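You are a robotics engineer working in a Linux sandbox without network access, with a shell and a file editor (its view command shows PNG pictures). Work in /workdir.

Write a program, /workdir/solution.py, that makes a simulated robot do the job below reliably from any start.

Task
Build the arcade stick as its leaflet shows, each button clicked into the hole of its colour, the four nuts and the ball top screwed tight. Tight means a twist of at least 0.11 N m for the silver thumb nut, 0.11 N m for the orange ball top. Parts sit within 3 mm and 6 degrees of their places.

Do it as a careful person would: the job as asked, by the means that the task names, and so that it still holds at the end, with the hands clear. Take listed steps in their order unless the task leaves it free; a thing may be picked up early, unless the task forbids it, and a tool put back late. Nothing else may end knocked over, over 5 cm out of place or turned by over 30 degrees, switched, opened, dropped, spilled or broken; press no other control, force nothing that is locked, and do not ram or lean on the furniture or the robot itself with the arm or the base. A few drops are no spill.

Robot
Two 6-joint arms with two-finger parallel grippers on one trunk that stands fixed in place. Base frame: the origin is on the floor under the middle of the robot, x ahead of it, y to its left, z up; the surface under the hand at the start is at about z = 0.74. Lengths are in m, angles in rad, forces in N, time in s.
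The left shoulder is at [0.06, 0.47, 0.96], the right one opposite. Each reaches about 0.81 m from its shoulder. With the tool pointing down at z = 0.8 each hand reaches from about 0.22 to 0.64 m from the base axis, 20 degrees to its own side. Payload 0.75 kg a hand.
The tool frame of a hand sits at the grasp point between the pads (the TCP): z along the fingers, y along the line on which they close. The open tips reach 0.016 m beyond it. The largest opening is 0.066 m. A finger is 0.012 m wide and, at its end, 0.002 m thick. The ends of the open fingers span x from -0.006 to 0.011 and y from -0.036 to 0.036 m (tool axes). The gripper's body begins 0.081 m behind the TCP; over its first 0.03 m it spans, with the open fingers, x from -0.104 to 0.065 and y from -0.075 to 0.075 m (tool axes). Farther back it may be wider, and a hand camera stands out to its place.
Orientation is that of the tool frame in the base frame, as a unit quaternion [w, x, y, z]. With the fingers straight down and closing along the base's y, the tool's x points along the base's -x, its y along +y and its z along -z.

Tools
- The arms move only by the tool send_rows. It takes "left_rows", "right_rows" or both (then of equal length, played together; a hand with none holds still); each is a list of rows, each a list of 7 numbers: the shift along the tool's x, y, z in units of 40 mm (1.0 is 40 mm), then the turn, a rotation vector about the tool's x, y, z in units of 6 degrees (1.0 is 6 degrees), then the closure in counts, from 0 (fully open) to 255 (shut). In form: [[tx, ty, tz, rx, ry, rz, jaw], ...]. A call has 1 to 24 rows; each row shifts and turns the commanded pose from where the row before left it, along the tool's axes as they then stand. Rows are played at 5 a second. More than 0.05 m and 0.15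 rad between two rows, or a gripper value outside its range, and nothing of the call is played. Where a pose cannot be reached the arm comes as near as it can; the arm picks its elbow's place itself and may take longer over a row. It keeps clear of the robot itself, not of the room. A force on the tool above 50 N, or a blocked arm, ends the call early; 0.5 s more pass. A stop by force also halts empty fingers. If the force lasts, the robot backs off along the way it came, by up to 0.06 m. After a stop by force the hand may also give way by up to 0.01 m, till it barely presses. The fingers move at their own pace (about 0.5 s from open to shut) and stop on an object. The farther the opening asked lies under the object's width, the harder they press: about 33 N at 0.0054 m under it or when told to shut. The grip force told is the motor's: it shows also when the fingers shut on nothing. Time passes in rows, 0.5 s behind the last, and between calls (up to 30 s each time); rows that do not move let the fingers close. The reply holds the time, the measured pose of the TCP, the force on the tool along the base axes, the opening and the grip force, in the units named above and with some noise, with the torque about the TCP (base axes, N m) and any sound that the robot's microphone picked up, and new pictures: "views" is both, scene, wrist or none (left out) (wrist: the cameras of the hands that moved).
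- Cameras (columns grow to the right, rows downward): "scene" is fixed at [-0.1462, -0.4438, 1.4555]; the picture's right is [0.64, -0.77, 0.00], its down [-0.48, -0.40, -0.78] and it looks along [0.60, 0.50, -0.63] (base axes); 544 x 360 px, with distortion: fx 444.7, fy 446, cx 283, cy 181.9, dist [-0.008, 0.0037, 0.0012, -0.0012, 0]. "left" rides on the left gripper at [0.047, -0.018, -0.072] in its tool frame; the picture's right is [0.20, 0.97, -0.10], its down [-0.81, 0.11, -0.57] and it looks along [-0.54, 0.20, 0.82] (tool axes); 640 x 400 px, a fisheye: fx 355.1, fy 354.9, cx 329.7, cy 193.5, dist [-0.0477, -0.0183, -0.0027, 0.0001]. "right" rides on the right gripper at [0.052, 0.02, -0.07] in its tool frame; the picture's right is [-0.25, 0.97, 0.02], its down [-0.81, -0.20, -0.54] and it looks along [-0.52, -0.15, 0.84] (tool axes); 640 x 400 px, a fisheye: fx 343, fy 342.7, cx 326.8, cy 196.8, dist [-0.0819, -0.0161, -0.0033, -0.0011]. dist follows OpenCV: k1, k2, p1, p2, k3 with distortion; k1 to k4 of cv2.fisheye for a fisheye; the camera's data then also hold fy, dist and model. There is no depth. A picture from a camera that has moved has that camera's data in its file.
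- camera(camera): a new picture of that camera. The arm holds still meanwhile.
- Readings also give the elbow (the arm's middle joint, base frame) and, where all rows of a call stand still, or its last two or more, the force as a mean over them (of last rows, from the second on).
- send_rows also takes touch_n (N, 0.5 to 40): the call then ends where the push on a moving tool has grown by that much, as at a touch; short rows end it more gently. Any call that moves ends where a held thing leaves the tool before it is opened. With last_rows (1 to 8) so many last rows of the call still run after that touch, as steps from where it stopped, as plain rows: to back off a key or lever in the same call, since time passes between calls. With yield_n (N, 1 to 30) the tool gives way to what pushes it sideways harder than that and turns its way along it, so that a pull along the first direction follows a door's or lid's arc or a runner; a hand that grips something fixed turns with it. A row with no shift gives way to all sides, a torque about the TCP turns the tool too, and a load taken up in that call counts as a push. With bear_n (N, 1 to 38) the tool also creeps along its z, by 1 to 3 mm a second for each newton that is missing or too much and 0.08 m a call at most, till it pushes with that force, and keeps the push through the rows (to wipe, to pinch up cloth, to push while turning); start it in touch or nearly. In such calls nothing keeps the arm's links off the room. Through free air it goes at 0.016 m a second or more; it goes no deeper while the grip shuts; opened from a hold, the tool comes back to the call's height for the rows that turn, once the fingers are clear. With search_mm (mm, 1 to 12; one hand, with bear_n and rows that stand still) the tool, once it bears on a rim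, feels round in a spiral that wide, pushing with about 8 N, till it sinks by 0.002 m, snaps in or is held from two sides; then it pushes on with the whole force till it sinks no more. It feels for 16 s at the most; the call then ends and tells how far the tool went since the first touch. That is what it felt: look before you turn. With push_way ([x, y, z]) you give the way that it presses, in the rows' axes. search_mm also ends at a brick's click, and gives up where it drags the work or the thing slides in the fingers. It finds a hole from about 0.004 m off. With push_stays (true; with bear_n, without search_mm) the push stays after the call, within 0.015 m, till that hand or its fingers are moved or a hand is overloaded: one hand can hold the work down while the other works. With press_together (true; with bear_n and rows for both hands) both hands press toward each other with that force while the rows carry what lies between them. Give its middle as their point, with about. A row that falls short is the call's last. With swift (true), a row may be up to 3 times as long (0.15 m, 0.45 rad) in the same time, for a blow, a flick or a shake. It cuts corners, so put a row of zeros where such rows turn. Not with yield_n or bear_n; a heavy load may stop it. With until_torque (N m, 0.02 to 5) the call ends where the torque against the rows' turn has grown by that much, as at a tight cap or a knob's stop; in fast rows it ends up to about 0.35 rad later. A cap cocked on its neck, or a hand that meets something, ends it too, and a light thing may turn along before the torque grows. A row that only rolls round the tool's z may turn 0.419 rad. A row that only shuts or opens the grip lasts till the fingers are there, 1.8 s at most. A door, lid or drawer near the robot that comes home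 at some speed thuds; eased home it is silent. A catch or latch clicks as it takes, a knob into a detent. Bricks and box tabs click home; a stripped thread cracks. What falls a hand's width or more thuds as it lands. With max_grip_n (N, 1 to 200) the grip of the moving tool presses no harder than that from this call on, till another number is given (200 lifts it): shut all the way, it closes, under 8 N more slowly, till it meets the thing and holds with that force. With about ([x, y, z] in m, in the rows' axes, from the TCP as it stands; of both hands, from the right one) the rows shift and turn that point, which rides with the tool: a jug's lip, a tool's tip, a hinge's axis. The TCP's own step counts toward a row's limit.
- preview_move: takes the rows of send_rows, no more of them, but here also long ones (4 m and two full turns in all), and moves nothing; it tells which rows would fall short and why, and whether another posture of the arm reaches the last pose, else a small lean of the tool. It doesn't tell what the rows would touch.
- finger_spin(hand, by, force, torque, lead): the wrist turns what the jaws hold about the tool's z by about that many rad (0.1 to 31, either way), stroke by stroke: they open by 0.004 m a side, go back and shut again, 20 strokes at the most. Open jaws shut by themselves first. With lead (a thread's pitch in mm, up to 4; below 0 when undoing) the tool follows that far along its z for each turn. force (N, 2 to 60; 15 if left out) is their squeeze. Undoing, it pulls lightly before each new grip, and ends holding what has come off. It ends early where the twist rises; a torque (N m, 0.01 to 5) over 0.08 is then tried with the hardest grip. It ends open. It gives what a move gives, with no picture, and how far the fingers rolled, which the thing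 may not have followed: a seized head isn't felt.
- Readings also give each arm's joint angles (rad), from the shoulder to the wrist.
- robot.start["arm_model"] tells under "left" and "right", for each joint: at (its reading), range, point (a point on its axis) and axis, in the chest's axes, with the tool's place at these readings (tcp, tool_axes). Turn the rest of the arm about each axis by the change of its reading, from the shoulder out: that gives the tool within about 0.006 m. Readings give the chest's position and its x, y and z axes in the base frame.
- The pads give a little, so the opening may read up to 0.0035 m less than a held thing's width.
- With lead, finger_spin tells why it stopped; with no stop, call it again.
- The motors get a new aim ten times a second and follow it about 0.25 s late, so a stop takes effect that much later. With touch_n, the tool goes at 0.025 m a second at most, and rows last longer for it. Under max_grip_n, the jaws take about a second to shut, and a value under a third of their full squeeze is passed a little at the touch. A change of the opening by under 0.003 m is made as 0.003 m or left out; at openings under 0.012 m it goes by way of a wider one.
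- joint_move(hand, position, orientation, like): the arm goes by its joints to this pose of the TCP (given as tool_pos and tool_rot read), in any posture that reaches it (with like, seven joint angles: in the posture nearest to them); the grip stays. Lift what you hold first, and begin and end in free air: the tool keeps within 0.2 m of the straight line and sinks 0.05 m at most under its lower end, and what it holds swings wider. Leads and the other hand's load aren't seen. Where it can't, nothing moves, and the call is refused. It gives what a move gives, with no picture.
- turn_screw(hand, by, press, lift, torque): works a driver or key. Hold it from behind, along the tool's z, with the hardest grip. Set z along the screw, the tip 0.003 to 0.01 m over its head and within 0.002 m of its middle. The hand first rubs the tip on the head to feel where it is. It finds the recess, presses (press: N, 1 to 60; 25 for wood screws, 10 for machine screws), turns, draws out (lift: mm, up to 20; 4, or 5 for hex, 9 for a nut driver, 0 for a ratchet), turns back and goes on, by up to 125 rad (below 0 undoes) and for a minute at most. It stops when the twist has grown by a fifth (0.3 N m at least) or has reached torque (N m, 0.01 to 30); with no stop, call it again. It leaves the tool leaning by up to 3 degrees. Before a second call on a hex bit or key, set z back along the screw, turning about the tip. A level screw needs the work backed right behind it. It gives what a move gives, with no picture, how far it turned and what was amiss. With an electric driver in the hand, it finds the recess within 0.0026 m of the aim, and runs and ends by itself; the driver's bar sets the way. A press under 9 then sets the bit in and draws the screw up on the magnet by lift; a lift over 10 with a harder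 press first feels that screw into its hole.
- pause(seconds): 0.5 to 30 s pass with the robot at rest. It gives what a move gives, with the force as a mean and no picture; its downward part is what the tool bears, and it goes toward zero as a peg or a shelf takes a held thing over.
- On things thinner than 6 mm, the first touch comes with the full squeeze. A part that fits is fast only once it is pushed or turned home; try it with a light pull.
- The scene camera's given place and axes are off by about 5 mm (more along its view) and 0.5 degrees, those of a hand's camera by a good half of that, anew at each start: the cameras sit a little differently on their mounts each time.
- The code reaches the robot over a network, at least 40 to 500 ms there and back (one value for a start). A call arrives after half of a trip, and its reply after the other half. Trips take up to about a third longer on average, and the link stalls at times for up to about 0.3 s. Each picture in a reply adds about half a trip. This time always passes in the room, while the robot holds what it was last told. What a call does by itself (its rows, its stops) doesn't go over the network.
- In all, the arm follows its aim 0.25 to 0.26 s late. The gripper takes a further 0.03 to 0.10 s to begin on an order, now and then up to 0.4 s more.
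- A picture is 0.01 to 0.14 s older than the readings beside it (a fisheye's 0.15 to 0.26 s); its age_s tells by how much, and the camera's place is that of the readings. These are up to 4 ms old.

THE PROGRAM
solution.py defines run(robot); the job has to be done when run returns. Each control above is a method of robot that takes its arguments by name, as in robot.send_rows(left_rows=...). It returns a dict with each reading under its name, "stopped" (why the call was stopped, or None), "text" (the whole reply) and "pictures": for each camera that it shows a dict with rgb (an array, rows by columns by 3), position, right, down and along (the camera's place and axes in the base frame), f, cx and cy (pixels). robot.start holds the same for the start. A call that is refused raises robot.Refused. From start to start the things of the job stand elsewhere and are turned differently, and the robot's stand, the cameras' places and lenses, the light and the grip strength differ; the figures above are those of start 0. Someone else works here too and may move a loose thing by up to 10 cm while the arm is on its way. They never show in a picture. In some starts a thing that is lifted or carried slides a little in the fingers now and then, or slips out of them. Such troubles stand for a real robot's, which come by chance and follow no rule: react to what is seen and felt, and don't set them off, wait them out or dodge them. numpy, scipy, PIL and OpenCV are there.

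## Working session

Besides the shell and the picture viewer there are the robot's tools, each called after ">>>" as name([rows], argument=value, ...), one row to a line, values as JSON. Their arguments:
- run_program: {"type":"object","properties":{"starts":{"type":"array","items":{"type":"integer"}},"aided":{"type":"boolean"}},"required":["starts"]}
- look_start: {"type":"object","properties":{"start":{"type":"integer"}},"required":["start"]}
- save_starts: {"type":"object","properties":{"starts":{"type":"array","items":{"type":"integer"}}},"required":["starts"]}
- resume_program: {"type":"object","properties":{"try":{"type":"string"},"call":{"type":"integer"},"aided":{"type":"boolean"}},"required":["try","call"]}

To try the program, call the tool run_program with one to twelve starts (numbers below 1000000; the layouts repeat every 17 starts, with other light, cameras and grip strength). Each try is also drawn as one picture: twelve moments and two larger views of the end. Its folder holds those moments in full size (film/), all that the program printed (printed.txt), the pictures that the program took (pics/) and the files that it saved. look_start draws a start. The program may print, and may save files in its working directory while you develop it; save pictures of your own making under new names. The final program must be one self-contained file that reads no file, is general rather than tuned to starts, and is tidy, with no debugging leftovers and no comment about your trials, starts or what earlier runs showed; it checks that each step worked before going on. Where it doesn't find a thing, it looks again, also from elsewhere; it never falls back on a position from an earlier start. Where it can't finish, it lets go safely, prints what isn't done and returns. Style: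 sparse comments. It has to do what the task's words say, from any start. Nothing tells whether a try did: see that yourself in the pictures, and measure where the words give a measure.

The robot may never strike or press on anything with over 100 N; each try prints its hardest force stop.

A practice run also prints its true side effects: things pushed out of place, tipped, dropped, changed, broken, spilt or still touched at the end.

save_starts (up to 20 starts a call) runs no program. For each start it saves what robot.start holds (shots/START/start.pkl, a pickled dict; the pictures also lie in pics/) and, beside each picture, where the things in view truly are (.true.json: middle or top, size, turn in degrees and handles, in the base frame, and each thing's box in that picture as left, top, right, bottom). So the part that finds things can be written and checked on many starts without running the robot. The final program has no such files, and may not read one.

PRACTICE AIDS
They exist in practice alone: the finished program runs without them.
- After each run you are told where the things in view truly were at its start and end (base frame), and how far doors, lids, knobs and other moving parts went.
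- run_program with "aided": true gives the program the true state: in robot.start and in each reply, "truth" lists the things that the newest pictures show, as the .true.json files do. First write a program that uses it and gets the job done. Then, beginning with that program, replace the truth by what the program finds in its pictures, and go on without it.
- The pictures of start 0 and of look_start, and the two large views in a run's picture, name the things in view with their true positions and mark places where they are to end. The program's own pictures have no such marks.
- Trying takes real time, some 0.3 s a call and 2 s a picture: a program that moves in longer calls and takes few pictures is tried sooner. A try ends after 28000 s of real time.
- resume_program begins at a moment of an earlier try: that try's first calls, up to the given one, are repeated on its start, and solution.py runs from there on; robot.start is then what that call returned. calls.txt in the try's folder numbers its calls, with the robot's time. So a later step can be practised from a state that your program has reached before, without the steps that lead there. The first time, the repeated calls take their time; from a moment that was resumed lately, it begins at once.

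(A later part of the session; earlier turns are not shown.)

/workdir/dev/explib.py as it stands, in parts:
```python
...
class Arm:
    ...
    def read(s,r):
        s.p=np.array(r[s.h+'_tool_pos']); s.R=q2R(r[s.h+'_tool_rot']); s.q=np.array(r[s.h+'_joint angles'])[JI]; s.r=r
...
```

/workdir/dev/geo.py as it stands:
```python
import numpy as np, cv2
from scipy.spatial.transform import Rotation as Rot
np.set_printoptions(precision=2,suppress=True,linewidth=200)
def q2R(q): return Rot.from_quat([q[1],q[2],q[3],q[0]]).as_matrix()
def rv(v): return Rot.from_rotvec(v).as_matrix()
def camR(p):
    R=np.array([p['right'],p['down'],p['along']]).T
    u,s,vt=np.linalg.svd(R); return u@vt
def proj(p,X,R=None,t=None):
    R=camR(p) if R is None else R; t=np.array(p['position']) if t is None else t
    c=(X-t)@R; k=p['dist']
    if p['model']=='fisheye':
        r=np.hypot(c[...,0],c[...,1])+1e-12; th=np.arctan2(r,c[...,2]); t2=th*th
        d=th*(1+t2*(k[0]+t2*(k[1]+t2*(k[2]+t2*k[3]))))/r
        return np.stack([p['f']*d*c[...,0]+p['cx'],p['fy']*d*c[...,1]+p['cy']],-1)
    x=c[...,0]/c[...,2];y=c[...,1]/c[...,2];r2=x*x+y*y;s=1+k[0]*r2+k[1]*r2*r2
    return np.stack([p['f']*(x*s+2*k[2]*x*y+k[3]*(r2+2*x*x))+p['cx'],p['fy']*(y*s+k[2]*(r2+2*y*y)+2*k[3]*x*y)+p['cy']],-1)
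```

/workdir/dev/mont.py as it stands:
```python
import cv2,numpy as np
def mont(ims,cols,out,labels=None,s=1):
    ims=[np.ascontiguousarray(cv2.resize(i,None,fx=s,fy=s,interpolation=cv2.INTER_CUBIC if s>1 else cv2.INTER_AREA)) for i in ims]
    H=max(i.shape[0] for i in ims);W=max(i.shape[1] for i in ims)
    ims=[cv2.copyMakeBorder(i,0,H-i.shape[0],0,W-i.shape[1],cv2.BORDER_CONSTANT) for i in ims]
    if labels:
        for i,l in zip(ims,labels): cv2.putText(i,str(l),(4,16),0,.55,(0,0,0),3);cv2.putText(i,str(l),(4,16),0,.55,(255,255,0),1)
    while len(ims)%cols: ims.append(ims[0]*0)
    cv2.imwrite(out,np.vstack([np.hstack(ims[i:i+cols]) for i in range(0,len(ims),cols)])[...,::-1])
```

View /workdir/v/b.png

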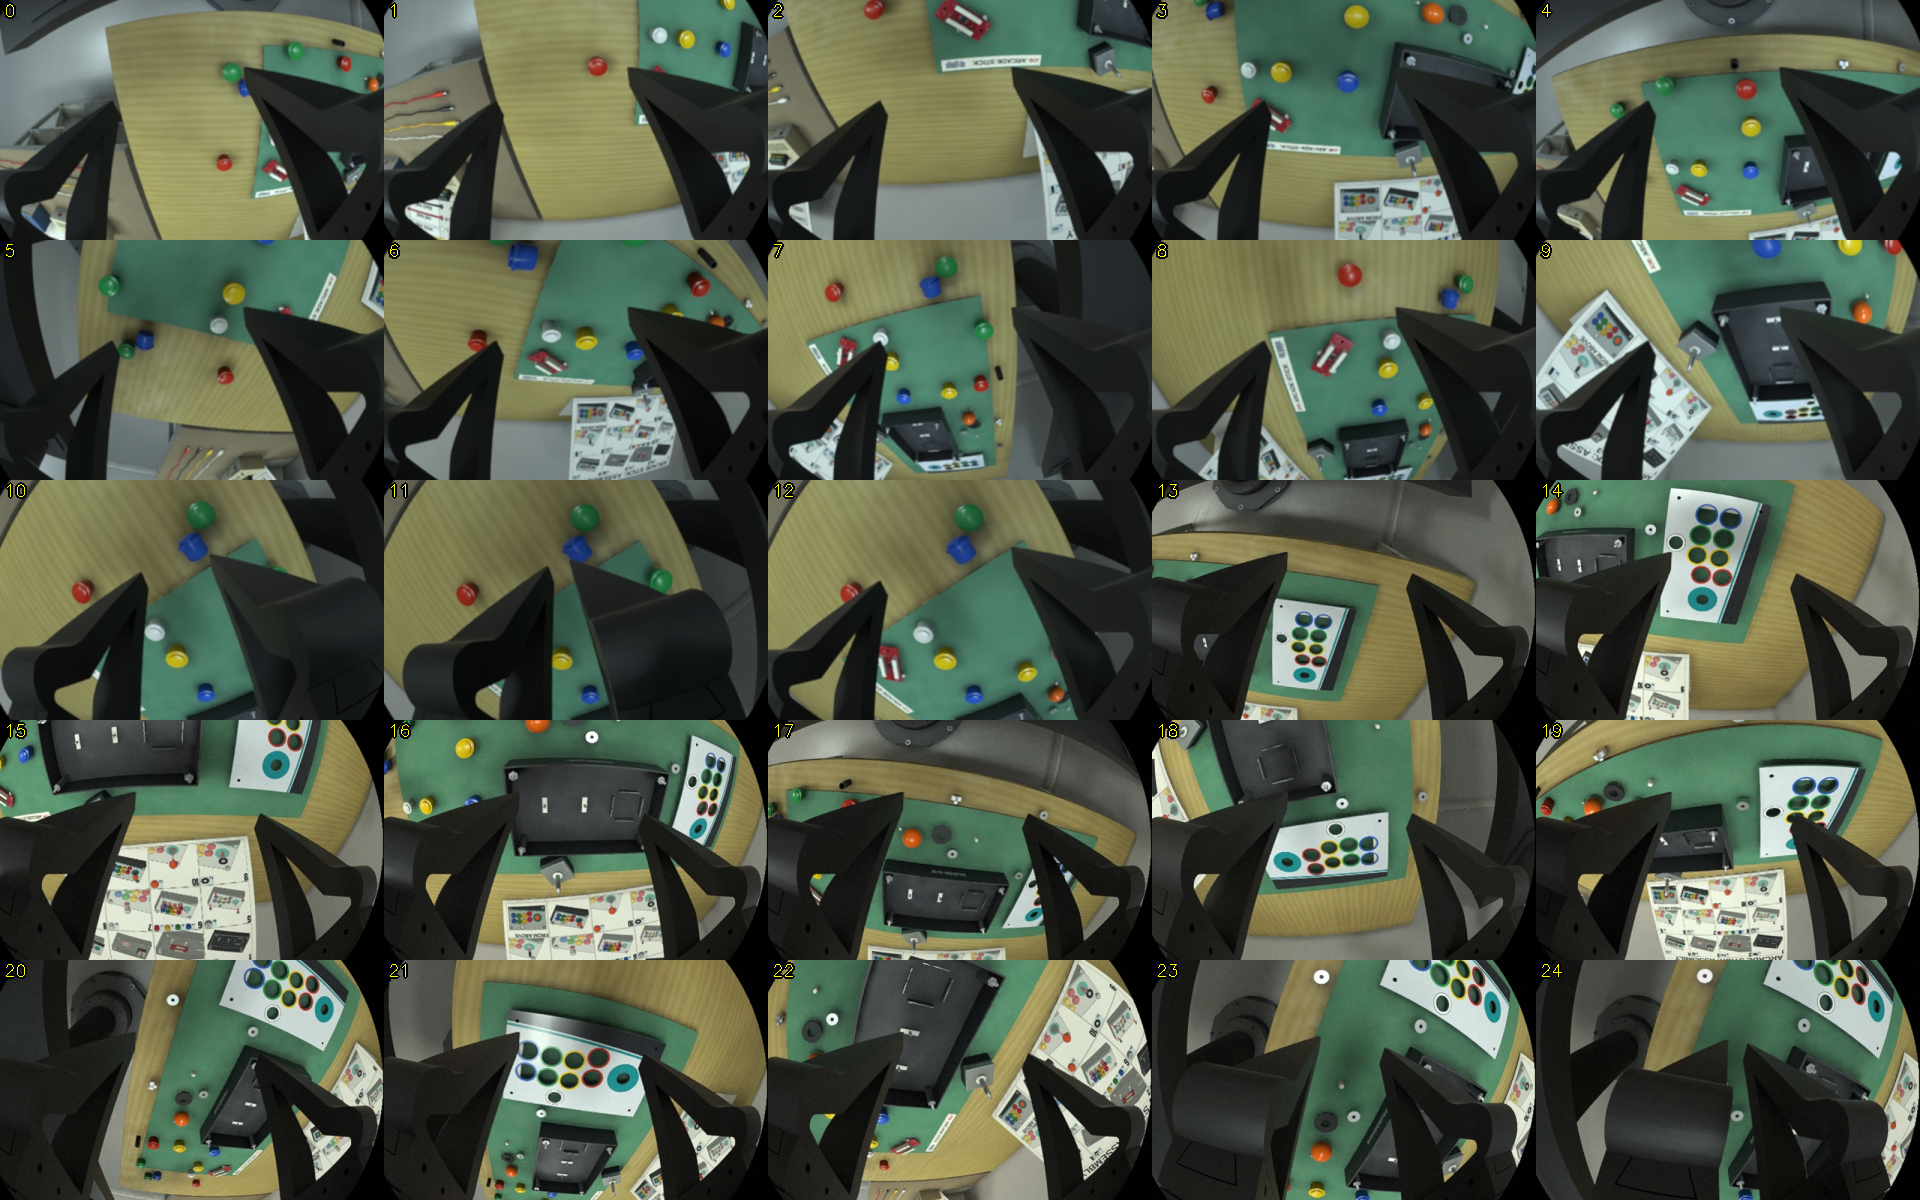

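```bash
mkdir -p /workdir/src; cd /workdir/src; cat > a_base.py <<'E'
"""Assembles the arcade stick in the order of its leaflet, guided by the two hand cameras."""
import itertools

import cv2
import numpy as np
from scipy import ndimage
from scipy.spatial.transform import Rotation

MM = 1e-3
DEG = np.pi / 180
EX, EY, UP = np.eye(3)


def vec(*values):
    return np.array(values, float)


def norm(v):
    return np.linalg.norm(v, axis=-1)


def unit(v):
    return v / (norm(v)[..., None] + 1e-12)


def turn(v):
    return cv2.Rodrigues(np.asarray(v, float))[0]


def turn_of(matrix):
    return Rotation.from_matrix(matrix).as_rotvec()


def turn_onto(a, b):
    axis = np.cross(a, b)
    return turn(unit(axis) * np.arctan2(norm(axis), a @ b))


def wrap(angle, period=2 * np.pi):
    return (angle + period / 2) % period - period / 2


def heading(v):
    return np.arctan2(v[1], v[0])


class Pose:
    def __init__(self, p=(0, 0, 0), R=None):
        self.p = np.array(p, float)
        self.R = np.eye(3) if R is None else R

    def __call__(self, points):
        return np.asarray(points) @ self.R.T + self.p

    def __matmul__(self, other):
        return Pose(self(other.p), self.R @ other.R)

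    def __add__(self, shift):
        return Pose(self.p + shift, self.R)

    @property
    def inv(self):
        return Pose(-self.p @ self.R, self.R.T)

    @property
    def axis(self):
        return self.R[:, 2]

    @property
    def yaw(self):
        return heading(self.R[:, 0])

    def turned(self, R, about=None):
        about = self.p if about is None else about
        return Pose(about + R @ (self.p - about), R @ self.R)

    def toward(self, other, share):
        return Pose(self.p + share * (other.p - self.p), turn(share * turn_of(other.R @ self.R.T)) @ self.R)


def flat_pose(p, yaw=0.0):
    return Pose(p, turn(UP * yaw))
E
cd ../dev; cat > pan0.py <<'E'
import pickle,sys
from geo import *
from mont import *
from scipy.optimize import least_squares
S,L=pickle.load(open('../runs/005_start0/log.pkl','rb'))
L=[l for l in L if l['r']['pictures']]
p=[l for l in L if l['tag']=='panel'][0]['r']['pictures']['left']
g=np.stack(np.meshgrid(np.arange(-150,150,.25),np.arange(110,-110,-.25)),-1)/1000
X=np.dstack([g,0*g[...,0]])@rv([0,0,np.radians(-5)]).T+[.512,.344,.765]
ims=[]
for l in L[33:]:
    p=l['r']['pictures']['left']; ims.append(cv2.resize(p['rgb'],None,fx=.5,fy=.5,interpolation=cv2.INTER_AREA))
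mont(ims,6,'../v/b.png',list(range(33,70)))
E
python3 pan0.py
```

```text
(no output)
```

```bash
cd /workdir/dev; cat > pan0.py <<'E'
import pickle,sys
from geo import *
from mont import *
from scipy.optimize import least_squares
S,L=pickle.load(open('../runs/005_start0/log.pkl','rb'))
L=[l for l in L if l['r']['pictures']]
P=[l['r']['pictures']['left'] for l in L if l['tag']=='panel']+[L[38]['r']['pictures']['left']]
names='lev rf rn yf yn gf gn bf bn w s0 s1 c0 c1 c2'.split()
O=[dict(s0=(303,7),s1=(692,117),lev=(343,141),rf=(450,144),rn=(432,216),yf=(523,138),yn=(504,210),gf=(585,157),gn=(567,225),bf=(640,182),w=(573,79),c1=(717,102)),
{k:(u-896,v) for k,(u,v) in dict(s0=(1603,117),c0=(1649,110),lev=(1414,120),rf=(1389,186),rn=(1310,171),yf=(1386,222),yn=(1314,211),gf=(1362,246),gn=(1301,238),bf=(1340,266),bn=(1284,258),w=(1435,245),s1=(1394,285)).items()},
{k:(u,v-560) for k,(u,v) in dict(s0=(243,647),c0=(203,619),s1=(727,749),c1=(765,745),lev=(331,739),rf=(440,745),rn=(423,777),yf=(521,746),yn=(495,778),gf=(588,761),gn=(555,790),bf=(642,776),w=(594,716)).items()},
{k:(u-896,v-1120) for k,(u,v) in dict(s0=(1506,1168),c0=(1536,1155),s1=(1392,1511),c1=(1408,1536),c2=(1177,1468),lev=(1377,1193),rf=(1368,1286),rn=(1304,1268),yf=(1370,1351),yn=(1307,1332),gf=(1353,1409),gn=(1292,1389),bf=(1330,1461),bn=(1272,1442),w=(1423,1399)).items()}]
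def f(x):
    pts=np.c_[x[:30].reshape(15,2),np.zeros(15)]; r=[(pts[12,:2]-[-.125,.08])*1e4,(pts[13,:2]-[.125,.08])*1e4]
    W=pts*.992@rv([0,0,np.radians(-5)]).T+[.512,.344,.765]
    for i,(p,o) in enumerate(zip(P,O)):
        y=x[30+6*i:36+6*i]; r.append((proj(p,W[[names.index(k) for k in o]],rv(y[:3])@camR(p),p['position']+y[3:])-np.array(list(o.values()))/1.4).ravel())
    return np.concatenate(r)
x0=np.zeros(54); x0[:30]=np.array([-75,0,-15,10,-15,-25,20,20,20,-15,55,20,55,-15,90,15,90,-20,45,55,-112,68,112,68,-125,80,125,80,125,-80])/1e3
s=least_squares(f,x0); print(np.std(s.fun)); print(dict(zip(names,(s.x[:30].reshape(15,2)*1000).round(1).tolist())));print(np.degrees(s.x[30:].reshape(4,6)[:,:3]),s.x[30:].reshape(4,6)[:,3:]*1000)
E
python3 pan0.py
```

```text
0.3587856328021588
{'lev': [-73.1, -0.0], 'rf': [-20.9, 9.9], 'rn': [-20.8, -28.6], 'yf': [15.0, 22.0], 'yn': [15.8, -17.2], 'gf': [51.5, 21.4], 'gn': [52.2, -17.1], 'bf': [88.5, 17.5], 'bn': [89.5, -20.9], 'w': [32.8, 60.0], 's0': [-110.4, 65.3], 's1': [110.0, 64.7], 'c0': [-125.0, 80.0], 'c1': [125.0, 80.0], 'c2': [133.8, -84.1]}
[[-3.18  1.37 -1.13]
 [ 0.88 -0.16 -0.22]
 [-1.45 -0.58 -1.6 ]
 [-4.37  0.27 -2.25]] [[-0.64 16.37  3.81]
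 [ 3.18  4.63  2.1 ]
 [ 0.33  1.01  0.41]
 [-2.16 19.46  4.53]]
```

```bash
cd /workdir/src; cat > c_view.py <<'E'


class View:
    """A hand camera's picture with the best estimate of where it was taken."""

    def __init__(self, picture, pose):
        self.rgb = cv2.GaussianBlur(np.asarray(picture["rgb"], np.float32), (0, 0), 0.7)
        self.focal = vec(picture["f"], picture["fy"])
        self.centre = vec(picture["cx"], picture["cy"])
        self.dist = np.r_[np.asarray(picture["dist"])[3::-1], 1.0]
        self.pose = pose
        self.free = np.ones(self.rgb.shape[:2], np.uint8)

    def project(self, points):
        c = (np.asarray(points) - self.pose.p) @ self.pose.R
        r = np.hypot(c[..., 0], c[..., 1]) + 1e-12
        angle = np.arctan2(r, c[..., 2])
        bent = np.where(angle < LENS_LIMIT, angle * np.polyval(self.dist, angle ** 2), angle + 1)
        return c[..., :2] * (bent / r)[..., None] * self.focal + self.centre

    def ray(self, pixels):
        d = (np.asarray(pixels) - self.centre) / self.focal
        table = np.linspace(0, 1.25, 250)
        angle = np.interp(norm(d), table * np.polyval(self.dist, table ** 2), table)[..., None]
        return np.concatenate([unit(d) * np.sin(angle), np.cos(angle)], -1) @ self.pose.R.T

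    def at_height(self, pixels, z):
        d = self.ray(pixels)
        return self.pose.p + d * ((z - self.pose.p[2]) / np.minimum(d[..., 2:], -1e-3))

    def sample(self, points):
        uv = self.project(points).astype(np.float32)
        return (cv2.remap(self.rgb, uv, None, cv2.INTER_LINEAR, borderMode=cv2.BORDER_REPLICATE),
                cv2.remap(self.free, uv, None, cv2.INTER_NEAREST) > 0)

    def marks(self, shape, pose, reach):
        """Finds the shape's edges within reach pixels; each is a plane through the camera."""
        eye = self.pose.p
        local, tangent, contrast = shape.edges(pose.inv(eye))
        points, tangent = pose(local), tangent @ pose.R.T
        pixel = norm(points - eye)[:, None] / self.focal[0]
        across = unit(np.cross(points - eye, tangent)) * pixel
        along = unit(np.cross(across, points - eye)) * pixel
        steps = np.arange(-reach - 2, reach + 2.01, 0.5)
        line = points[:, None] + across[:, None] * steps[:, None]
        profile, free = self.sample(line)
        profile = (profile + self.sample(line + 1.3 * along[:, None])[0]
                   + self.sample(line - 1.3 * along[:, None])[0]) / 3
        free = ndimage.minimum_filter1d(free, 7, axis=1)[:, 2:-2]
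        steps = steps[2:-2]
        strength = shape.strength(profile, contrast) * free
        peak = np.zeros(strength.shape, bool)
        peak[:, 1:-1] = ((strength[:, 1:-1] >= strength[:, :-2]) & (strength[:, 1:-1] > strength[:, 2:])
                         & free[:, :-2] & free[:, 2:])
        best = np.argmax(strength * peak * np.exp(-0.5 * (steps / reach) ** 2), 1).clip(1, len(steps) - 2)
        index = np.arange(len(best))
        low, top, high = (strength[index, best + k] for k in (-1, 0, 1))
        offset = steps[best] + 0.25 * (high - low) / np.maximum(2 * top - low - high, 1e-6)
        seen = free[:, len(steps) // 2]
        found = seen & peak[index, best] & (top > 5)
        normal = unit(np.cross(points + across * offset[:, None] - eye, tangent)) @ self.pose.R
        return Marks(self, local[found], normal[found], np.minimum(top[found] / 20, 1), int(seen.sum()), len(seen))


class Marks:
    def __init__(self, view, local, normal, weight, seen, total):
        self.view, self.local, self.normal, self.weight = view, local, normal, weight
        self.seen, self.total = seen, total

    def residual(self, pose):
        """Edge errors in pixels, the edge points and the errors' gradients at them."""
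        points = pose(self.local)
        sight = points - self.view.pose.p
        slope = self.normal @ self.view.pose.R.T * (self.view.focal[0] / norm(sight))[:, None]
        return (slope * sight).sum(1), points, slope


class Fit:
    """Moves a shape until its edges lie on those of the pictures; slack bounds each shift and turn."""

    def __init__(self, views, shape, pose, slack, reaches=(10, 6, 3, 2), frame=None, swell=0.4):
        frame = np.eye(3) if frame is None else frame
        prior = 1 / np.r_[slack, swell] ** 2
        moved = np.zeros(7)
        self.shape, self.pose, self.support, self.share, self.marks = shape, pose, 0.0, 0.0, []
        for reach in reaches:
            marks = [view.marks(shape, pose, reach) for view in views]
            sure = np.concatenate([m.weight for m in marks])
            if len(sure) < 6:
                return
            for _ in range(4):
                error, points, slope = (np.concatenate(x) for x in zip(*(m.residual(pose) for m in marks)))
                error += moved[6]
                weight = sure / (1 + (error / (0.3 * reach)) ** 2) * 4 / (1 + len(sure) / 100)
                J = np.c_[slope @ frame, np.cross(points - pose.p, slope) @ frame, np.ones(len(error))]
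                H = (J.T * weight) @ J + np.diag(prior)
                step = -np.linalg.solve(H, (J.T * weight) @ error + prior * moved)
                moved += step
                pose = pose.turned(turn(frame @ step[3:6])) + frame @ step[:3]
        seen = sum(m.seen for m in marks)
        self.pose, self.marks, self.swell = pose, marks, moved[6]
        self.support = float((sure * np.exp(-0.5 * (error + J @ step) ** 2)).sum() / seen)
        self.share = seen / sum(m.total for m in marks)
        self.doubt = np.sqrt(np.diag(np.linalg.inv(H)))[:6]
E
cat > b_shapes.py <<'E'


LENS_LIMIT = 1.08
DARKER, LIGHTER, OTHER = vec(1, 1, 1) / 3, -vec(1, 1, 1) / 3, vec(0, 0, 0)


def ring(radius, z, centre=(0, 0), count=48):
    a = np.arange(count) * 2 * np.pi / count
    return np.c_[centre[0] + radius * np.cos(a), centre[1] + radius * np.sin(a), np.full(count, z)]


def lathe(*profile, centre=(0, 0)):
    return np.vstack([ring(radius, z, centre) for radius, z in profile])


def box(xs, ys, zs):
    return np.array(list(itertools.product(xs, ys, zs)), float)


def round_edge(radius, z, contrast, centre=(0, 0), count=32):
    points = ring(radius, z, centre, count)
    return points, np.cross(UP, points - vec(*centre, z)), np.tile(contrast, (count, 1))


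def straight_edge(a, b, contrast, count):
    a, b = vec(*a), vec(*b)
    share = (np.arange(count) + 1) / (count + 1)
    return a + share[:, None] * (b - a), np.tile(b - a, (count, 1)), np.tile(contrast, (count, 1))


def square_edges(xs, ys, z, contrast, counts):
    corners = [(xs[0], ys[0], z), (xs[1], ys[0], z), (xs[1], ys[1], z), (xs[0], ys[1], z)]
    return [straight_edge(corners[i], corners[(i + 1) % 4], contrast, counts[i % 2]) for i in range(4)]


class Shape:
    def __init__(self, size, solids=(), lines=(), outline=None, count=60, tint=None):
        self.solids = [s * size for s in solids]
        self.lines = [np.vstack(x) for x in zip(*lines)] if lines else [np.zeros((0, 3))] * 3
        self.lines[0] = self.lines[0] * size
        self.outline, self.count, self.tint = outline, count, tint

    def edges(self, eye):
        if self.outline is None:
            return self.lines
        return [np.vstack(pair) for pair in zip(self.silhouette(eye), self.lines)]

    def silhouette(self, eye):
        axes = turn_onto(UP, unit(eye - self.solids[0].mean(0)))
        hulls = []
        for solid in self.solids:
            c = (solid - eye) @ axes
            flat = c[:, :2] / np.maximum(-c[:, 2:], 1e-3)
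            order = cv2.convexHull(flat.astype(np.float32), returnPoints=False).ravel()
            order = np.r_[order, order[0]]
            hulls.append((solid[order], flat[order]))
        spacing = max(norm(np.diff(corner, axis=0)).sum() for corner, _ in hulls) / self.count
        points, tangents = [], []
        for corner, flat in hulls:
            side = np.diff(corner, axis=0)
            arc = np.r_[0, np.cumsum(norm(np.cross(side, unit(corner[1:] - eye))) + 1e-9)]
            at = np.arange(spacing / 2, arc[-1], spacing)
            k = np.searchsorted(arc, at) - 1
            p = corner[k] + side[k] * ((at - arc[k]) / np.diff(arc)[k])[:, None]
            c = (p - eye) @ axes
            xy = c[:, :2] / np.maximum(-c[:, 2:], 1e-3)
            shown = np.ones(len(p), bool)
            for _, other in hulls:
                if other is not flat:
                    d, rel = np.diff(other, axis=0), xy[:, None] - other[:-1]
                    shown &= (d[:, 0] * rel[..., 1] - d[:, 1] * rel[..., 0] < 0).any(1)
            points.append(p[shown])
            tangents.append(side[k][shown])
        points = np.vstack(points)
        return points, np.vstack(tangents), np.tile(self.outline, (len(points), 1))

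    def strength(self, profile, contrast):
        change = profile[:, 4:] - profile[:, :-4]
        if self.tint is not None:
            like = (profile / (profile.sum(-1, keepdims=True) + 30)) @ self.tint
            drop = ndimage.uniform_filter1d(like[:, :-4] - like[:, 4:], 5, axis=1)
            return np.sqrt(norm(change) * 300 * np.maximum(drop, 0))
        signed = (change * contrast[:, None]).sum(-1)
        return np.where(contrast.any(1)[:, None], signed, norm(change) / 1.7)
E
cd ../dev; cat > lib.py <<'E'
import glob,pickle,os,sys,time
_d=os.path.dirname(os.path.abspath(__file__))
for _f in sorted(glob.glob(_d+'/../src/[a-y]_*.py')): exec(compile(open(_f).read(),_f,'exec'))
from mont import mont
np.set_printoptions(precision=2,suppress=True,linewidth=200)
def q2R(q): return Rotation.from_quat([q[1],q[2],q[3],q[0]]).as_matrix()
def told(p): return Pose(p['position'],Rotation.from_matrix(np.array([p['right'],p['down'],p['along']]).T).as_matrix())
def draw(v,items,s=2,crop=None):
    im=cv2.resize(v.rgb.clip(0,255).astype(np.uint8),None,fx=s,fy=s,interpolation=cv2.INTER_CUBIC)
    cs,_=cv2.findContours(cv2.resize(v.free,None,fx=s,fy=s,interpolation=0),cv2.RETR_LIST,cv2.CHAIN_APPROX_SIMPLE); cv2.drawContours(im,cs,-1,(120,120,255),1)
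    for sh,pose in items:
        X=sh if isinstance(sh,np.ndarray) else sh.edges(pose.inv(v.pose.p))[0]
        for u in (v.project(pose(X))+.5)*s-.5: cv2.circle(im,tuple((u*16).astype(int).tolist()),16,(255,0,255),-1,cv2.LINE_AA,4)
    if crop is not None:
        c=(v.project(crop[0])*s).astype(int); h=int(crop[1]*s); im=cv2.getRectSubPix(im,(2*h,2*h),(float(c[0]),float(c[1])))
    return im
E
cat > pan1.py <<'E'
from lib import *
from scipy.optimize import least_squares
HO=np.array([[-73.1,0,11.5],[-21,10,15.2],[-21,-28,15.2],[15,22,15.2],[15,-16.5,15.2],[51,22,15.2],[51,-16.5,15.2],[87.5,18,15.2],[87.5,-20,15.2],[33,60,12.2],[-110,65,2.7],[110,65,2.7]])
CW=[vec(0,0,1),vec(1,0,0),vec(1,0,0),vec(1,0,0),vec(1,0,0),vec(-.4,1,0),vec(-.4,1,0),vec(-.2,0,1),vec(-.2,0,1),DARKER,DARKER,DARKER]
def panel(HO,s):
    return Shape(s*MM,lines=[round_edge(h[2],0,c,h[:2],32 if h[2]>5 else 12) for h,c in zip(HO,CW)]+[straight_edge((125,-45,0),(125,80,0),vec(0,0,-1),16),straight_edge((125,80,0),(-125,80,0),vec(0,0,-1),30),straight_edge((-125,80,0),(-125,-45,0),vec(0,0,-1),16)])
def coarse(v,pose,s):
    g=np.stack(np.meshgrid(np.arange(-170,171,2.),np.arange(-126,127,2.)),-1); best=None
    T=np.where((abs(g[...,0])<125)&(g[...,1]<80)&(g[...,1]>-50),1.,-1.)
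    for h in HO[:10]: T[norm(g-h[:2])<h[2]+2]=-2
    T=T[18:-18,18:-18].astype(np.float32)
    for a in range(-6,7,2):
        P=pose.turned(turn(UP*a*DEG)); im,fr=v.sample(P(np.dstack([g,0*g[...,0]])*MM*s)); m=im.min(-1); t=np.percentile(m,95)*.7
        r=cv2.matchTemplate((np.clip((m-t)/t*3,-1,1)*fr).astype(np.float32),T,cv2.TM_CCORR); _,mx,_,loc=cv2.minMaxLoc(r)
        if best is None or mx>best[0]: best=(mx,P@Pose([(loc[0]-18)*2*MM,(loc[1]-18)*2*MM,0]))
    return best[1]
def load(run,h='left'):
    S,L=pickle.load(open(glob.glob(f'../runs/{run}/log.pkl')[0],'rb'))
    V=[]
    qp=None
    for l in L:
        if l['h']!=h: continue
        q=np.array(l['r'][h+'_joint angles'])[[0,1,3,4,5,6]]
        if l['r']['pictures'] and l['r'][h+'_width']>.06:
            p=l['r']['pictures'][h]; v=View(p,told(p)); v.told=told(p); v.q=q; v.dq=q-qp; v.r=l['r']; V.append(v)
        qp=q
    m=np.percentile([v.rgb.max(-1) for v in V],70,axis=0)>75
    for v in V: v.free=cv2.erode(m.astype(np.uint8),np.ones((5,5)))
    return S,V
def panfits(run,HO):
    S,V=load(run); t=[t for t in S['truth'] if 'panel' in t['name']][0]; s=t['size'][0]/.25
    P0=flat_pose([*t['centre'][:2],t['foot_top_z'][1]],t['yaw']*DEG); sh=panel(HO,s); out=[]
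    for v in V:
        f=Fit([v],sh,coarse(v,P0,s),[.02]*3+[.1]*3,(8,6,4,3,2,2))
        if f.support>.7 and f.share>.45: out.append((v,f))
    return S,P0,s,out
if __name__=='__main__':
  for run in ('005*','*102','*104','*113'):
    S,P0,s,out=panfits(run,HO); print(len(out),[(round(f.support,2),round(f.share,2)) for v,f in out])
    if run=='005*': mont([draw(v,[(f.shape,f.pose)],1.5) for v,f in out[:4]],2,'../v/b.png')
    def res(x):
        d=x[:36].reshape(12,3); r=[d.ravel()*.01]
        for i,(v,f) in enumerate(out):
            m=f.marks[0]; y=x[36+7*i:43+7*i]; X=m.local/MM/s; dd=norm(X[:,None,:2]-HO[:,:2])-HO[:,2]; k=abs(dd).argmin(1); on=abs(dd).min(1)<.01
            X=X.copy(); X[:,:2]+=on[:,None]*(d[k,:2]+d[k,2:]*unit(X[:,:2]-HO[k,:2]))
            m2=Marks(v,X*MM*s,m.normal,m.weight,0,0); r.append(m2.residual(f.pose.turned(turn(y[:3]*.01))+y[3:6]*MM)[0]+y[6]*np.where(on,1,-1)); r.append([y[6]*3])
        return np.concatenate(r)
    so=least_squares(res,np.zeros(36+7*len(out)),loss='soft_l1',f_scale=.3,max_nfev=12); print(np.median(abs(so.fun))); print((HO+so.x[:36].reshape(12,3)).T)
E
python3 pan1.py
```

```text
23 [(0.86, 0.51), (0.87, 0.8), (0.86, 0.87), (0.87, 0.79), (0.88, 0.81), (0.88, 0.98), (0.85, 0.72), (0.86, 0.5), (0.87, 0.83), (0.88, 0.82), (0.84, 0.94), (0.84, 0.98), (0.82, 1.0), (0.88, 0.73), (0.82, 0.84), (0.9, 0.6), (0.87, 0.81), (0.84, 0.89), (0.87, 0.89), (0.86, 1.0), (0.88, 0.9), (0.82, 0.99), (0.84, 0.88)]
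0.14280914961337346
[[ -72.    -20.26  -20.33   15.68   15.62   51.5    51.47   88.32   88.45   33.68 -109.75  109.65]
 [   0.03    9.93  -27.85   21.91  -15.91   21.8   -16.01   17.74  -19.93   59.82   64.88   64.84]
 [  11.45   14.32   14.32   14.37   14.38   14.4    14.41   14.92   14.97   11.29    2.36    2.49]]
10 [(0.87, 1.0), (0.85, 0.96), (0.89, 0.85), (0.87, 0.76), (0.87, 0.62), (0.86, 0.75), (0.87, 0.8), (0.83, 0.98), (0.85, 0.92), (0.79, 0.94)]
0.13867916549571996
[[ -72.07  -20.27  -20.31   15.63   15.63   51.35   51.38   88.98   89.     33.61 -109.81  109.67]
 [  -0.03    9.83  -27.84   21.87  -15.89   21.67  -15.99   17.92  -19.81   59.74   64.77   64.78]
 [  11.34   14.2    14.19   14.21   14.21   14.21   14.26   15.53   15.51   11.08    2.39    2.57]]
8 [(0.83, 1.0), (0.9, 0.89), (0.82, 0.57), (0.87, 0.9), (0.87, 0.84), (0.81, 0.91), (0.85, 0.46), (0.87, 0.94)]
0.18014166488099487
[[ -71.85  -20.06  -20.13   15.69   15.72   51.58   51.58   88.85   88.93   33.68 -109.68  109.61]
 [   0.03    9.96  -27.58   21.88  -15.9    21.72  -15.97   17.47  -19.91   59.82   64.67   64.74]
 [  11.26   14.41   14.41   14.14   14.26   14.39   14.4    15.39   15.46   10.98    2.14    2.47]]
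6 [(0.87, 0.97), (0.92, 0.9), (0.92, 0.71), (0.92, 0.95), (0.85, 0.88), (0.89, 0.55)]
0.163079781490219
[[ -71.46  -19.74  -19.62   15.98   16.07   51.6    51.83   88.66   88.42   33.88 -109.62  109.38]
 [  -1.07    8.99  -28.76   21.13  -16.84   20.91  -16.84   16.86  -21.06   59.4    64.52   64.34]
 [  11.18   14.26   14.26   14.03   14.21   14.19   14.31   14.71   14.66   10.75    2.21    2.6 ]]
```

```bash
cd /workdir/dev; cat > kin1.py <<'E'
from pan1 import *
HO=np.array([[-72,0,11.6]]+[[u,v-d,14.45] for u,v in((-20,10),(16,22),(52,22),(88,18)) for d in(0,38)]+[[34,60,11.4],[-110,65,2.5],[110,65,2.5]])
JI=[0,1,3,4,5,6]
class K:
    def __init__(s,m):
        c=vec(0,0,.96); s.at=np.array(m['at'])[JI]; s.pt=np.array(m['point'])[JI]+c; s.ax=unit(np.array(m['axis'])[JI]); s.T=Pose(np.array(m['tcp'])+c,Rotation.from_matrix(np.array(m['tool_axes']).T).as_matrix())
    def fk(s,q):
        P=Pose();A=[];O=[]
        for a,p,d in zip(s.ax,s.pt,q-s.at):
            A.append(P.R@a);O.append(P(p));Q=turn(a*d);P=P@Pose(p-Q@p,Q)
        return P@s.T,np.array(A),np.array(O)
    def grav(s,q):
        T,A,O=s.fk(q); ms=[(1,(O[1]+O[2])/2,1.2),(2,(O[2]+O[4])/2,1.0),(3,O[4],.4),(4,O[4]+.45*(T.p-O[4]),1.0)]
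        return np.array([sum(m*np.cross(p-O[j],-9.8*UP)@A[j] for k,p,m in ms if k>=j) for j in range(6)])
if __name__=='__main__':
  for run in ('005*','*102','*104'):
    S,P0,s,out=panfits(run,HO); k=K(S['arm_model']['left'])
    obs=[]
    for v,f in out:
        q=v.q.copy()
        M=Pose(v.r['left_tool_pos'],q2R(v.r['left_tool_rot'])).inv@v.told
        obs.append([v,f,q,M,k.grav(q)])
    M0=Pose(np.mean([o[3].p for o in obs],0),Rotation.from_matrix([o[3].R for o in obs]).mean().as_matrix())
    def cam(o,x):
        v,f,q,M,g=o
        d=x[:6]*DEG+x[12:18]*DEG*g+x[18:24]*DEG*np.sign(v.dq)+x[24:30]*DEG*np.tanh(g*20)+x[30:36]*.01*q
        T=k.fk(q+d)[0]@k.fk(q)[0].inv
        return (T@v.told@Pose(x[6:9]*MM,turn(x[9:12]*DEG))).turned(turn(vec(*x[40:42],0)*DEG),k.pt[0])
    groups=dict(off=range(6),mount=range(6,12),flex=range(13,17),back=range(18,24),gback=(15,16),gain=range(30,36),pan=range(36,40),base=(40,41))
    for use in (['off','pan'],['off','mount','pan'],['off','mount','pan','flex'],['off','mount','pan','back'],['off','mount','pan','gback'],['off','mount','pan','gain'],['off','mount','pan','base'],['off','mount','pan','flex','back','gback'],list(groups)):
        idx=sum((list(groups[g]) for g in use),[])
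        def res(y,full=False):
            x=np.zeros(42);x[idx]=y; P=P0.turned(turn(UP*x[39]*DEG))+x[36:39]*MM; r=[]
            for o in obs:
                A=cam(o,x)@o[0].told.inv@o[1].pose
                r.append(np.r_[(A.p-P.p)/MM,turn_of(A.R@P.R.T)/DEG*2])
            if full: return np.array(r),x
            return np.r_[np.ravel(r),y*.05,x[36:40],x[9:12]]
        so=least_squares(res,np.zeros(len(idx)),loss='soft_l1'); r,x=res(so.x,1)
        print(run,len(obs),r.std(0)/[1,1,1,2,2,2],' '.join(f'{g}{x[list(groups[g])]}' for g in use))
E
python3 kin1.py
```

```text
005* 23 [0.89 0.95 0.85 0.25 0.26 0.22] off[-0.32  0.11 -0.16  0.5   1.12 -2.15] pan[-2.66  0.29 -0.61 -0.13]
005* 23 [0.78 0.95 0.8  0.26 0.27 0.22] off[-0.32  0.15 -0.2   0.44  1.13 -2.05] mount[-0.05  0.84 -0.39  0.1  -0.12 -0.07] pan[-2.66  0.28 -0.29 -0.05]
005* 23 [0.71 0.93 0.75 0.22 0.26 0.2 ] off[-0.28 -0.22  0.37  0.44  1.23 -2.06] mount[-0.18  0.18  0.31  0.09 -0.12 -0.09] pan[-3.36  0.3  -0.42 -0.09] flex[ 0.02 -0.1   0.51  0.16]
005* 23 [0.8  0.65 0.73 0.22 0.24 0.2 ] off[-0.28 -0.01 -0.04  0.46  1.13 -2.05] mount[-0.19  0.43 -0.2   0.12 -0.1  -0.08] pan[-3.55  0.29 -0.32 -0.08] back[-0.   -0.   -0.06 -0.12 -0.06 -0.11]
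005* 23 [0.77 0.94 0.75 0.23 0.26 0.2 ] off[-0.31  0.08 -0.14  0.46  1.15 -2.08] mount[-0.24  0.4  -0.03  0.08 -0.09 -0.06] pan[-3.07  0.29 -0.61 -0.09] gback[ 0.44 -0.01]
005* 23 [0.67 0.8  0.83 0.23 0.26 0.16] off[-0.15  0.74 -0.51  0.44  1.28 -2.11] mount[-0.02  0.91 -1.22  0.07 -0.1  -0.07] pan[-0.65  0.16 -0.57 -0.03] gain[-0.94 -0.63 -0.23 -0.66 -0.14 -0.24]
005* 23 [0.76 0.98 0.79 0.23 0.26 0.21] off[-0.37 -0.14 -0.15  0.41  1.18 -2.06] mount[-0.6   0.66 -0.31  0.06 -0.01  0.  ] pan[-2.91  0.28 -0.37 -0.02] base[-0.17  0.32]
005* 23 [0.7  0.67 0.72 0.2  0.23 0.19] off[-0.26 -0.38  0.78  0.45  1.21 -2.02] mount[-0.27  0.03  0.27  0.12 -0.11 -0.09] pan[-3.98  0.29 -0.3  -0.07] flex[ 0.03 -0.15  0.27  0.17] back[ 0.   -0.05 -0.09 -0.1  -0.06 -0.11] gback[0.27 0.17]
005* 23 [0.55 0.51 0.82 0.18 0.21 0.16] off[-0.14  0.13  0.19  0.38  1.43 -2.08] mount[-0.66  0.92 -1.81  0.03  0.02 -0.01] flex[-0.   -0.1  -0.61 -0.09] back[ 0.04 -0.04 -0.09 -0.07 -0.06 -0.11] gback[-0.61 -0.09] gain[-1.27 -0.73 -0.39 -0.64 -0.27 -0.26] pan[-0.66  0.15 -0.34  0.06] base[-0.03  0.74]
*102 10 [1.1  1.29 0.36 0.23 0.24 0.12] off[-0.38  0.22 -0.15  0.51  1.01 -2.68] pan[-3.74  0.3   0.57 -0.14]
*102 10 [0.89 0.29 0.39 0.22 0.18 0.16] off[-0.3   0.12 -0.16  0.44  1.08 -2.53] mount[ 1.11  1.62  1.91  0.08 -0.18 -0.1 ] pan[-2.43  0.28  0.32 -0.1 ]
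*102 10 [0.37 0.73 0.45 0.21 0.16 0.12] off[-0.42  0.59 -1.14  0.52  1.11 -2.69] mount[ 1.17  1.75  2.5   0.13 -0.17 -0.1 ] pan[-1.04  0.22  0.02 -0.11] flex[-0.04  0.14  2.34  0.44]
*102 10 [0.63 0.34 0.41 0.24 0.15 0.1 ] off[-0.36  0.26 -0.46  0.39  1.24 -2.53] mount[ 0.84  1.17  2.64  0.08 -0.24 -0.14] pan[-1.36  0.24  0.19 -0.05] back[-0.03 -0.08 -0.05 -0.1  -0.07 -0.09]
*102 10 [0.42 0.5  0.48 0.22 0.19 0.13] off[-0.32 -0.01 -0.27  0.44  1.21 -2.63] mount[ 1.27  1.27  3.42  0.19 -0.18 -0.11] pan[-1.85  0.28  0.13 -0.17] gback[2.1  0.46]
*102 10 [0.45 0.44 0.35 0.2  0.13 0.14] off[-0.23  0.55 -0.15  0.44  1.55 -2.59] mount[ 1.38  1.56  2.56  0.12 -0.2  -0.11] pan[-0.2   0.07 -0.02 -0.09] gain[-0.54 -1.11 -0.49 -2.24 -0.5  -0.27]
*102 10 [0.83 0.33 0.34 0.23 0.18 0.16] off[-0.36  0.28 -0.22  0.4   1.09 -2.5 ] mount[ 0.84  1.57  1.87  0.07 -0.13 -0.07] pan[-2.3   0.27  0.34 -0.04] base[-0.31 -0.  ]
*102 10 [0.39 0.57 0.42 0.22 0.13 0.09] off[-0.46  0.78 -0.95  0.49  1.11 -2.61] mount[ 0.84  1.76  2.13  0.12 -0.2  -0.12] pan[-0.6   0.15  0.03 -0.01] flex[-0.04  0.08  1.39  0.01] back[-0.05 -0.05 -0.07 -0.06 -0.06 -0.06] gback[1.39 0.01]
*102 10 [0.27 0.31 0.2  0.14 0.09 0.13] off[-0.06 -0.71 -0.64  0.31  2.43 -2.53] mount[ 1.39  0.62  2.05 -0.02 -0.14 -0.08] flex[ 0.18  0.03  1.49 -0.89] back[ 0.04 -0.17 -0.11  0.01 -0.02 -0.13] gback[ 1.49 -0.89] gain[-1.11 -3.55 -0.42 -0.44 -1.47 -0.12] pan[-0.09  0.03  0.04 -0.04] base[-0.24  0.33]
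*104 8 [2.07 1.56 1.43 0.25 0.28 0.16] off[-0.44 -0.33 -0.47  0.16  0.63 -5.18] pan[ 1.6  -0.14 -0.52  0.2 ]
*104 8 [0.82 0.7  0.92 0.21 0.2  0.17] off[ 0.03  0.28 -0.11 -0.01 -0.02 -5.49] mount[ 2.61  0.71 -6.67 -0.28 -0.11 -0.05] pan[ 0.93 -0.    0.02 -0.61]
*104 8 [0.39 0.67 0.94 0.23 0.28 0.16] off[ 0.06  0.05 -1.24  0.02 -0.19 -5.58] mount[ 2.78  0.65 -6.84 -0.28 -0.11 -0.04] pan[ 0.45  0.04  0.03 -0.72] flex[0.   0.28 1.46 0.57]
*104 8 [0.59 0.56 0.99 0.21 0.23 0.14] off[ 0.02  0.25 -0.12 -0.04 -0.06 -5.41] mount[ 2.43  0.58 -6.42 -0.22 -0.11 -0.04] pan[ 1.01 -0.01 -0.03 -0.54] back[-0.06 -0.08 -0.1  -0.   -0.06 -0.08]
*104 8 [0.8  0.74 0.9  0.21 0.21 0.17] off[ 0.01  0.28 -0.15  0.01  0.02 -5.52] mount[ 2.56  0.63 -6.5  -0.29 -0.1  -0.04] pan[ 1.01 -0.01  0.01 -0.62] gback[ 0.65 -0.02]
*104 8 [0.42 0.61 0.89 0.24 0.28 0.18] off[ 0.02 -0.08  0.8   0.01  0.25 -5.55] mount[ 3.02  0.37 -5.96 -0.25 -0.1  -0.04] pan[ 0.4   0.05  0.01 -0.76] gain[ 0.38 -0.13 -0.58 -1.25 -0.46 -0.27]
*104 8 [0.77 0.64 0.91 0.22 0.21 0.19] off[-0.01  0.44 -0.17 -0.12  0.   -5.45] mount[ 2.52  0.78 -6.99 -0.3  -0.08 -0.03] pan[ 0.95 -0.01  0.04 -0.55] base[-0.36  0.02]
*104 8 [0.3  0.51 0.7  0.25 0.31 0.11] off[ 0.04 -0.1  -1.4  -0.04 -0.25 -5.38] mount[ 2.23  0.65 -7.31 -0.29 -0.12 -0.04] pan[ 0.55  0.01 -0.01 -0.53] flex[0.05 0.29 0.69 0.14] back[-0.08 -0.23 -0.07  0.02 -0.07 -0.16] gback[0.69 0.14]
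*104 8 [0.2  0.31 0.46 0.22 0.33 0.11] off[ 0.26 -3.82 -0.98 -0.44  1.65 -5.11] mount[ 2.6  -1.39 -5.   -0.34 -0.09 -0.02] flex[ 0.5   0.18 -4.56 -0.35] back[-0.   -0.39 -0.08 -0.03 -0.04 -0.09] gback[-4.56 -0.35] gain[-0.3  -6.1  -0.22 -3.18 -1.7  -0.21] pan[ 0.33  0.03  0.03 -0.47] base[-0.42  0.54]
```

```bash
cd /workdir/dev; cat > fing0.py <<'E'
from lib import *
ims=[]
for run,h in (('005*','right'),('*110','right'),('*110','left')):
    S,L=pickle.load(open(glob.glob(f'../runs/{run}/log.pkl')[0],'rb'))
    ls=[l for l in L if l['h']==h and l['r']['pictures']]
    med=np.percentile([l['r']['pictures'][h]['rgb'] for l in ls if l['r'][h+'_width']>.06],75,axis=0)
    for l,rgb in ((ls[0],med),)+(((ls[-2],ls[-2]['r']['pictures'][h]['rgb']),) if h=='left' else ()):
        p=dict(l['r']['pictures'][h]); p['rgb']=255*(rgb/255.)**.55; r=l['r']; w=r[h+'_width']/2/MM
        v=View(p,Pose(r[h+'_tool_pos'],q2R(r[h+'_tool_rot'])).inv@told(p))
        X=np.array([(x,s*w,z) for x in(-6,0,6) for s in(-1,1) for z in(16,8,0,-10,-20,-30)])*MM
        ims.append(draw(v,[(X,Pose())],2)[150:,180:1100]); print(v.pose.p/MM)
mont(ims,2,'../v/b.png')
E
python3 fing0.py
```

```text
[ 51.11  19.34 -71.29]
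[ 53.41  14.65 -75.5 ]
[ 51.57 -18.76 -69.14]
[ 51.39 -18.86 -69.17]
```

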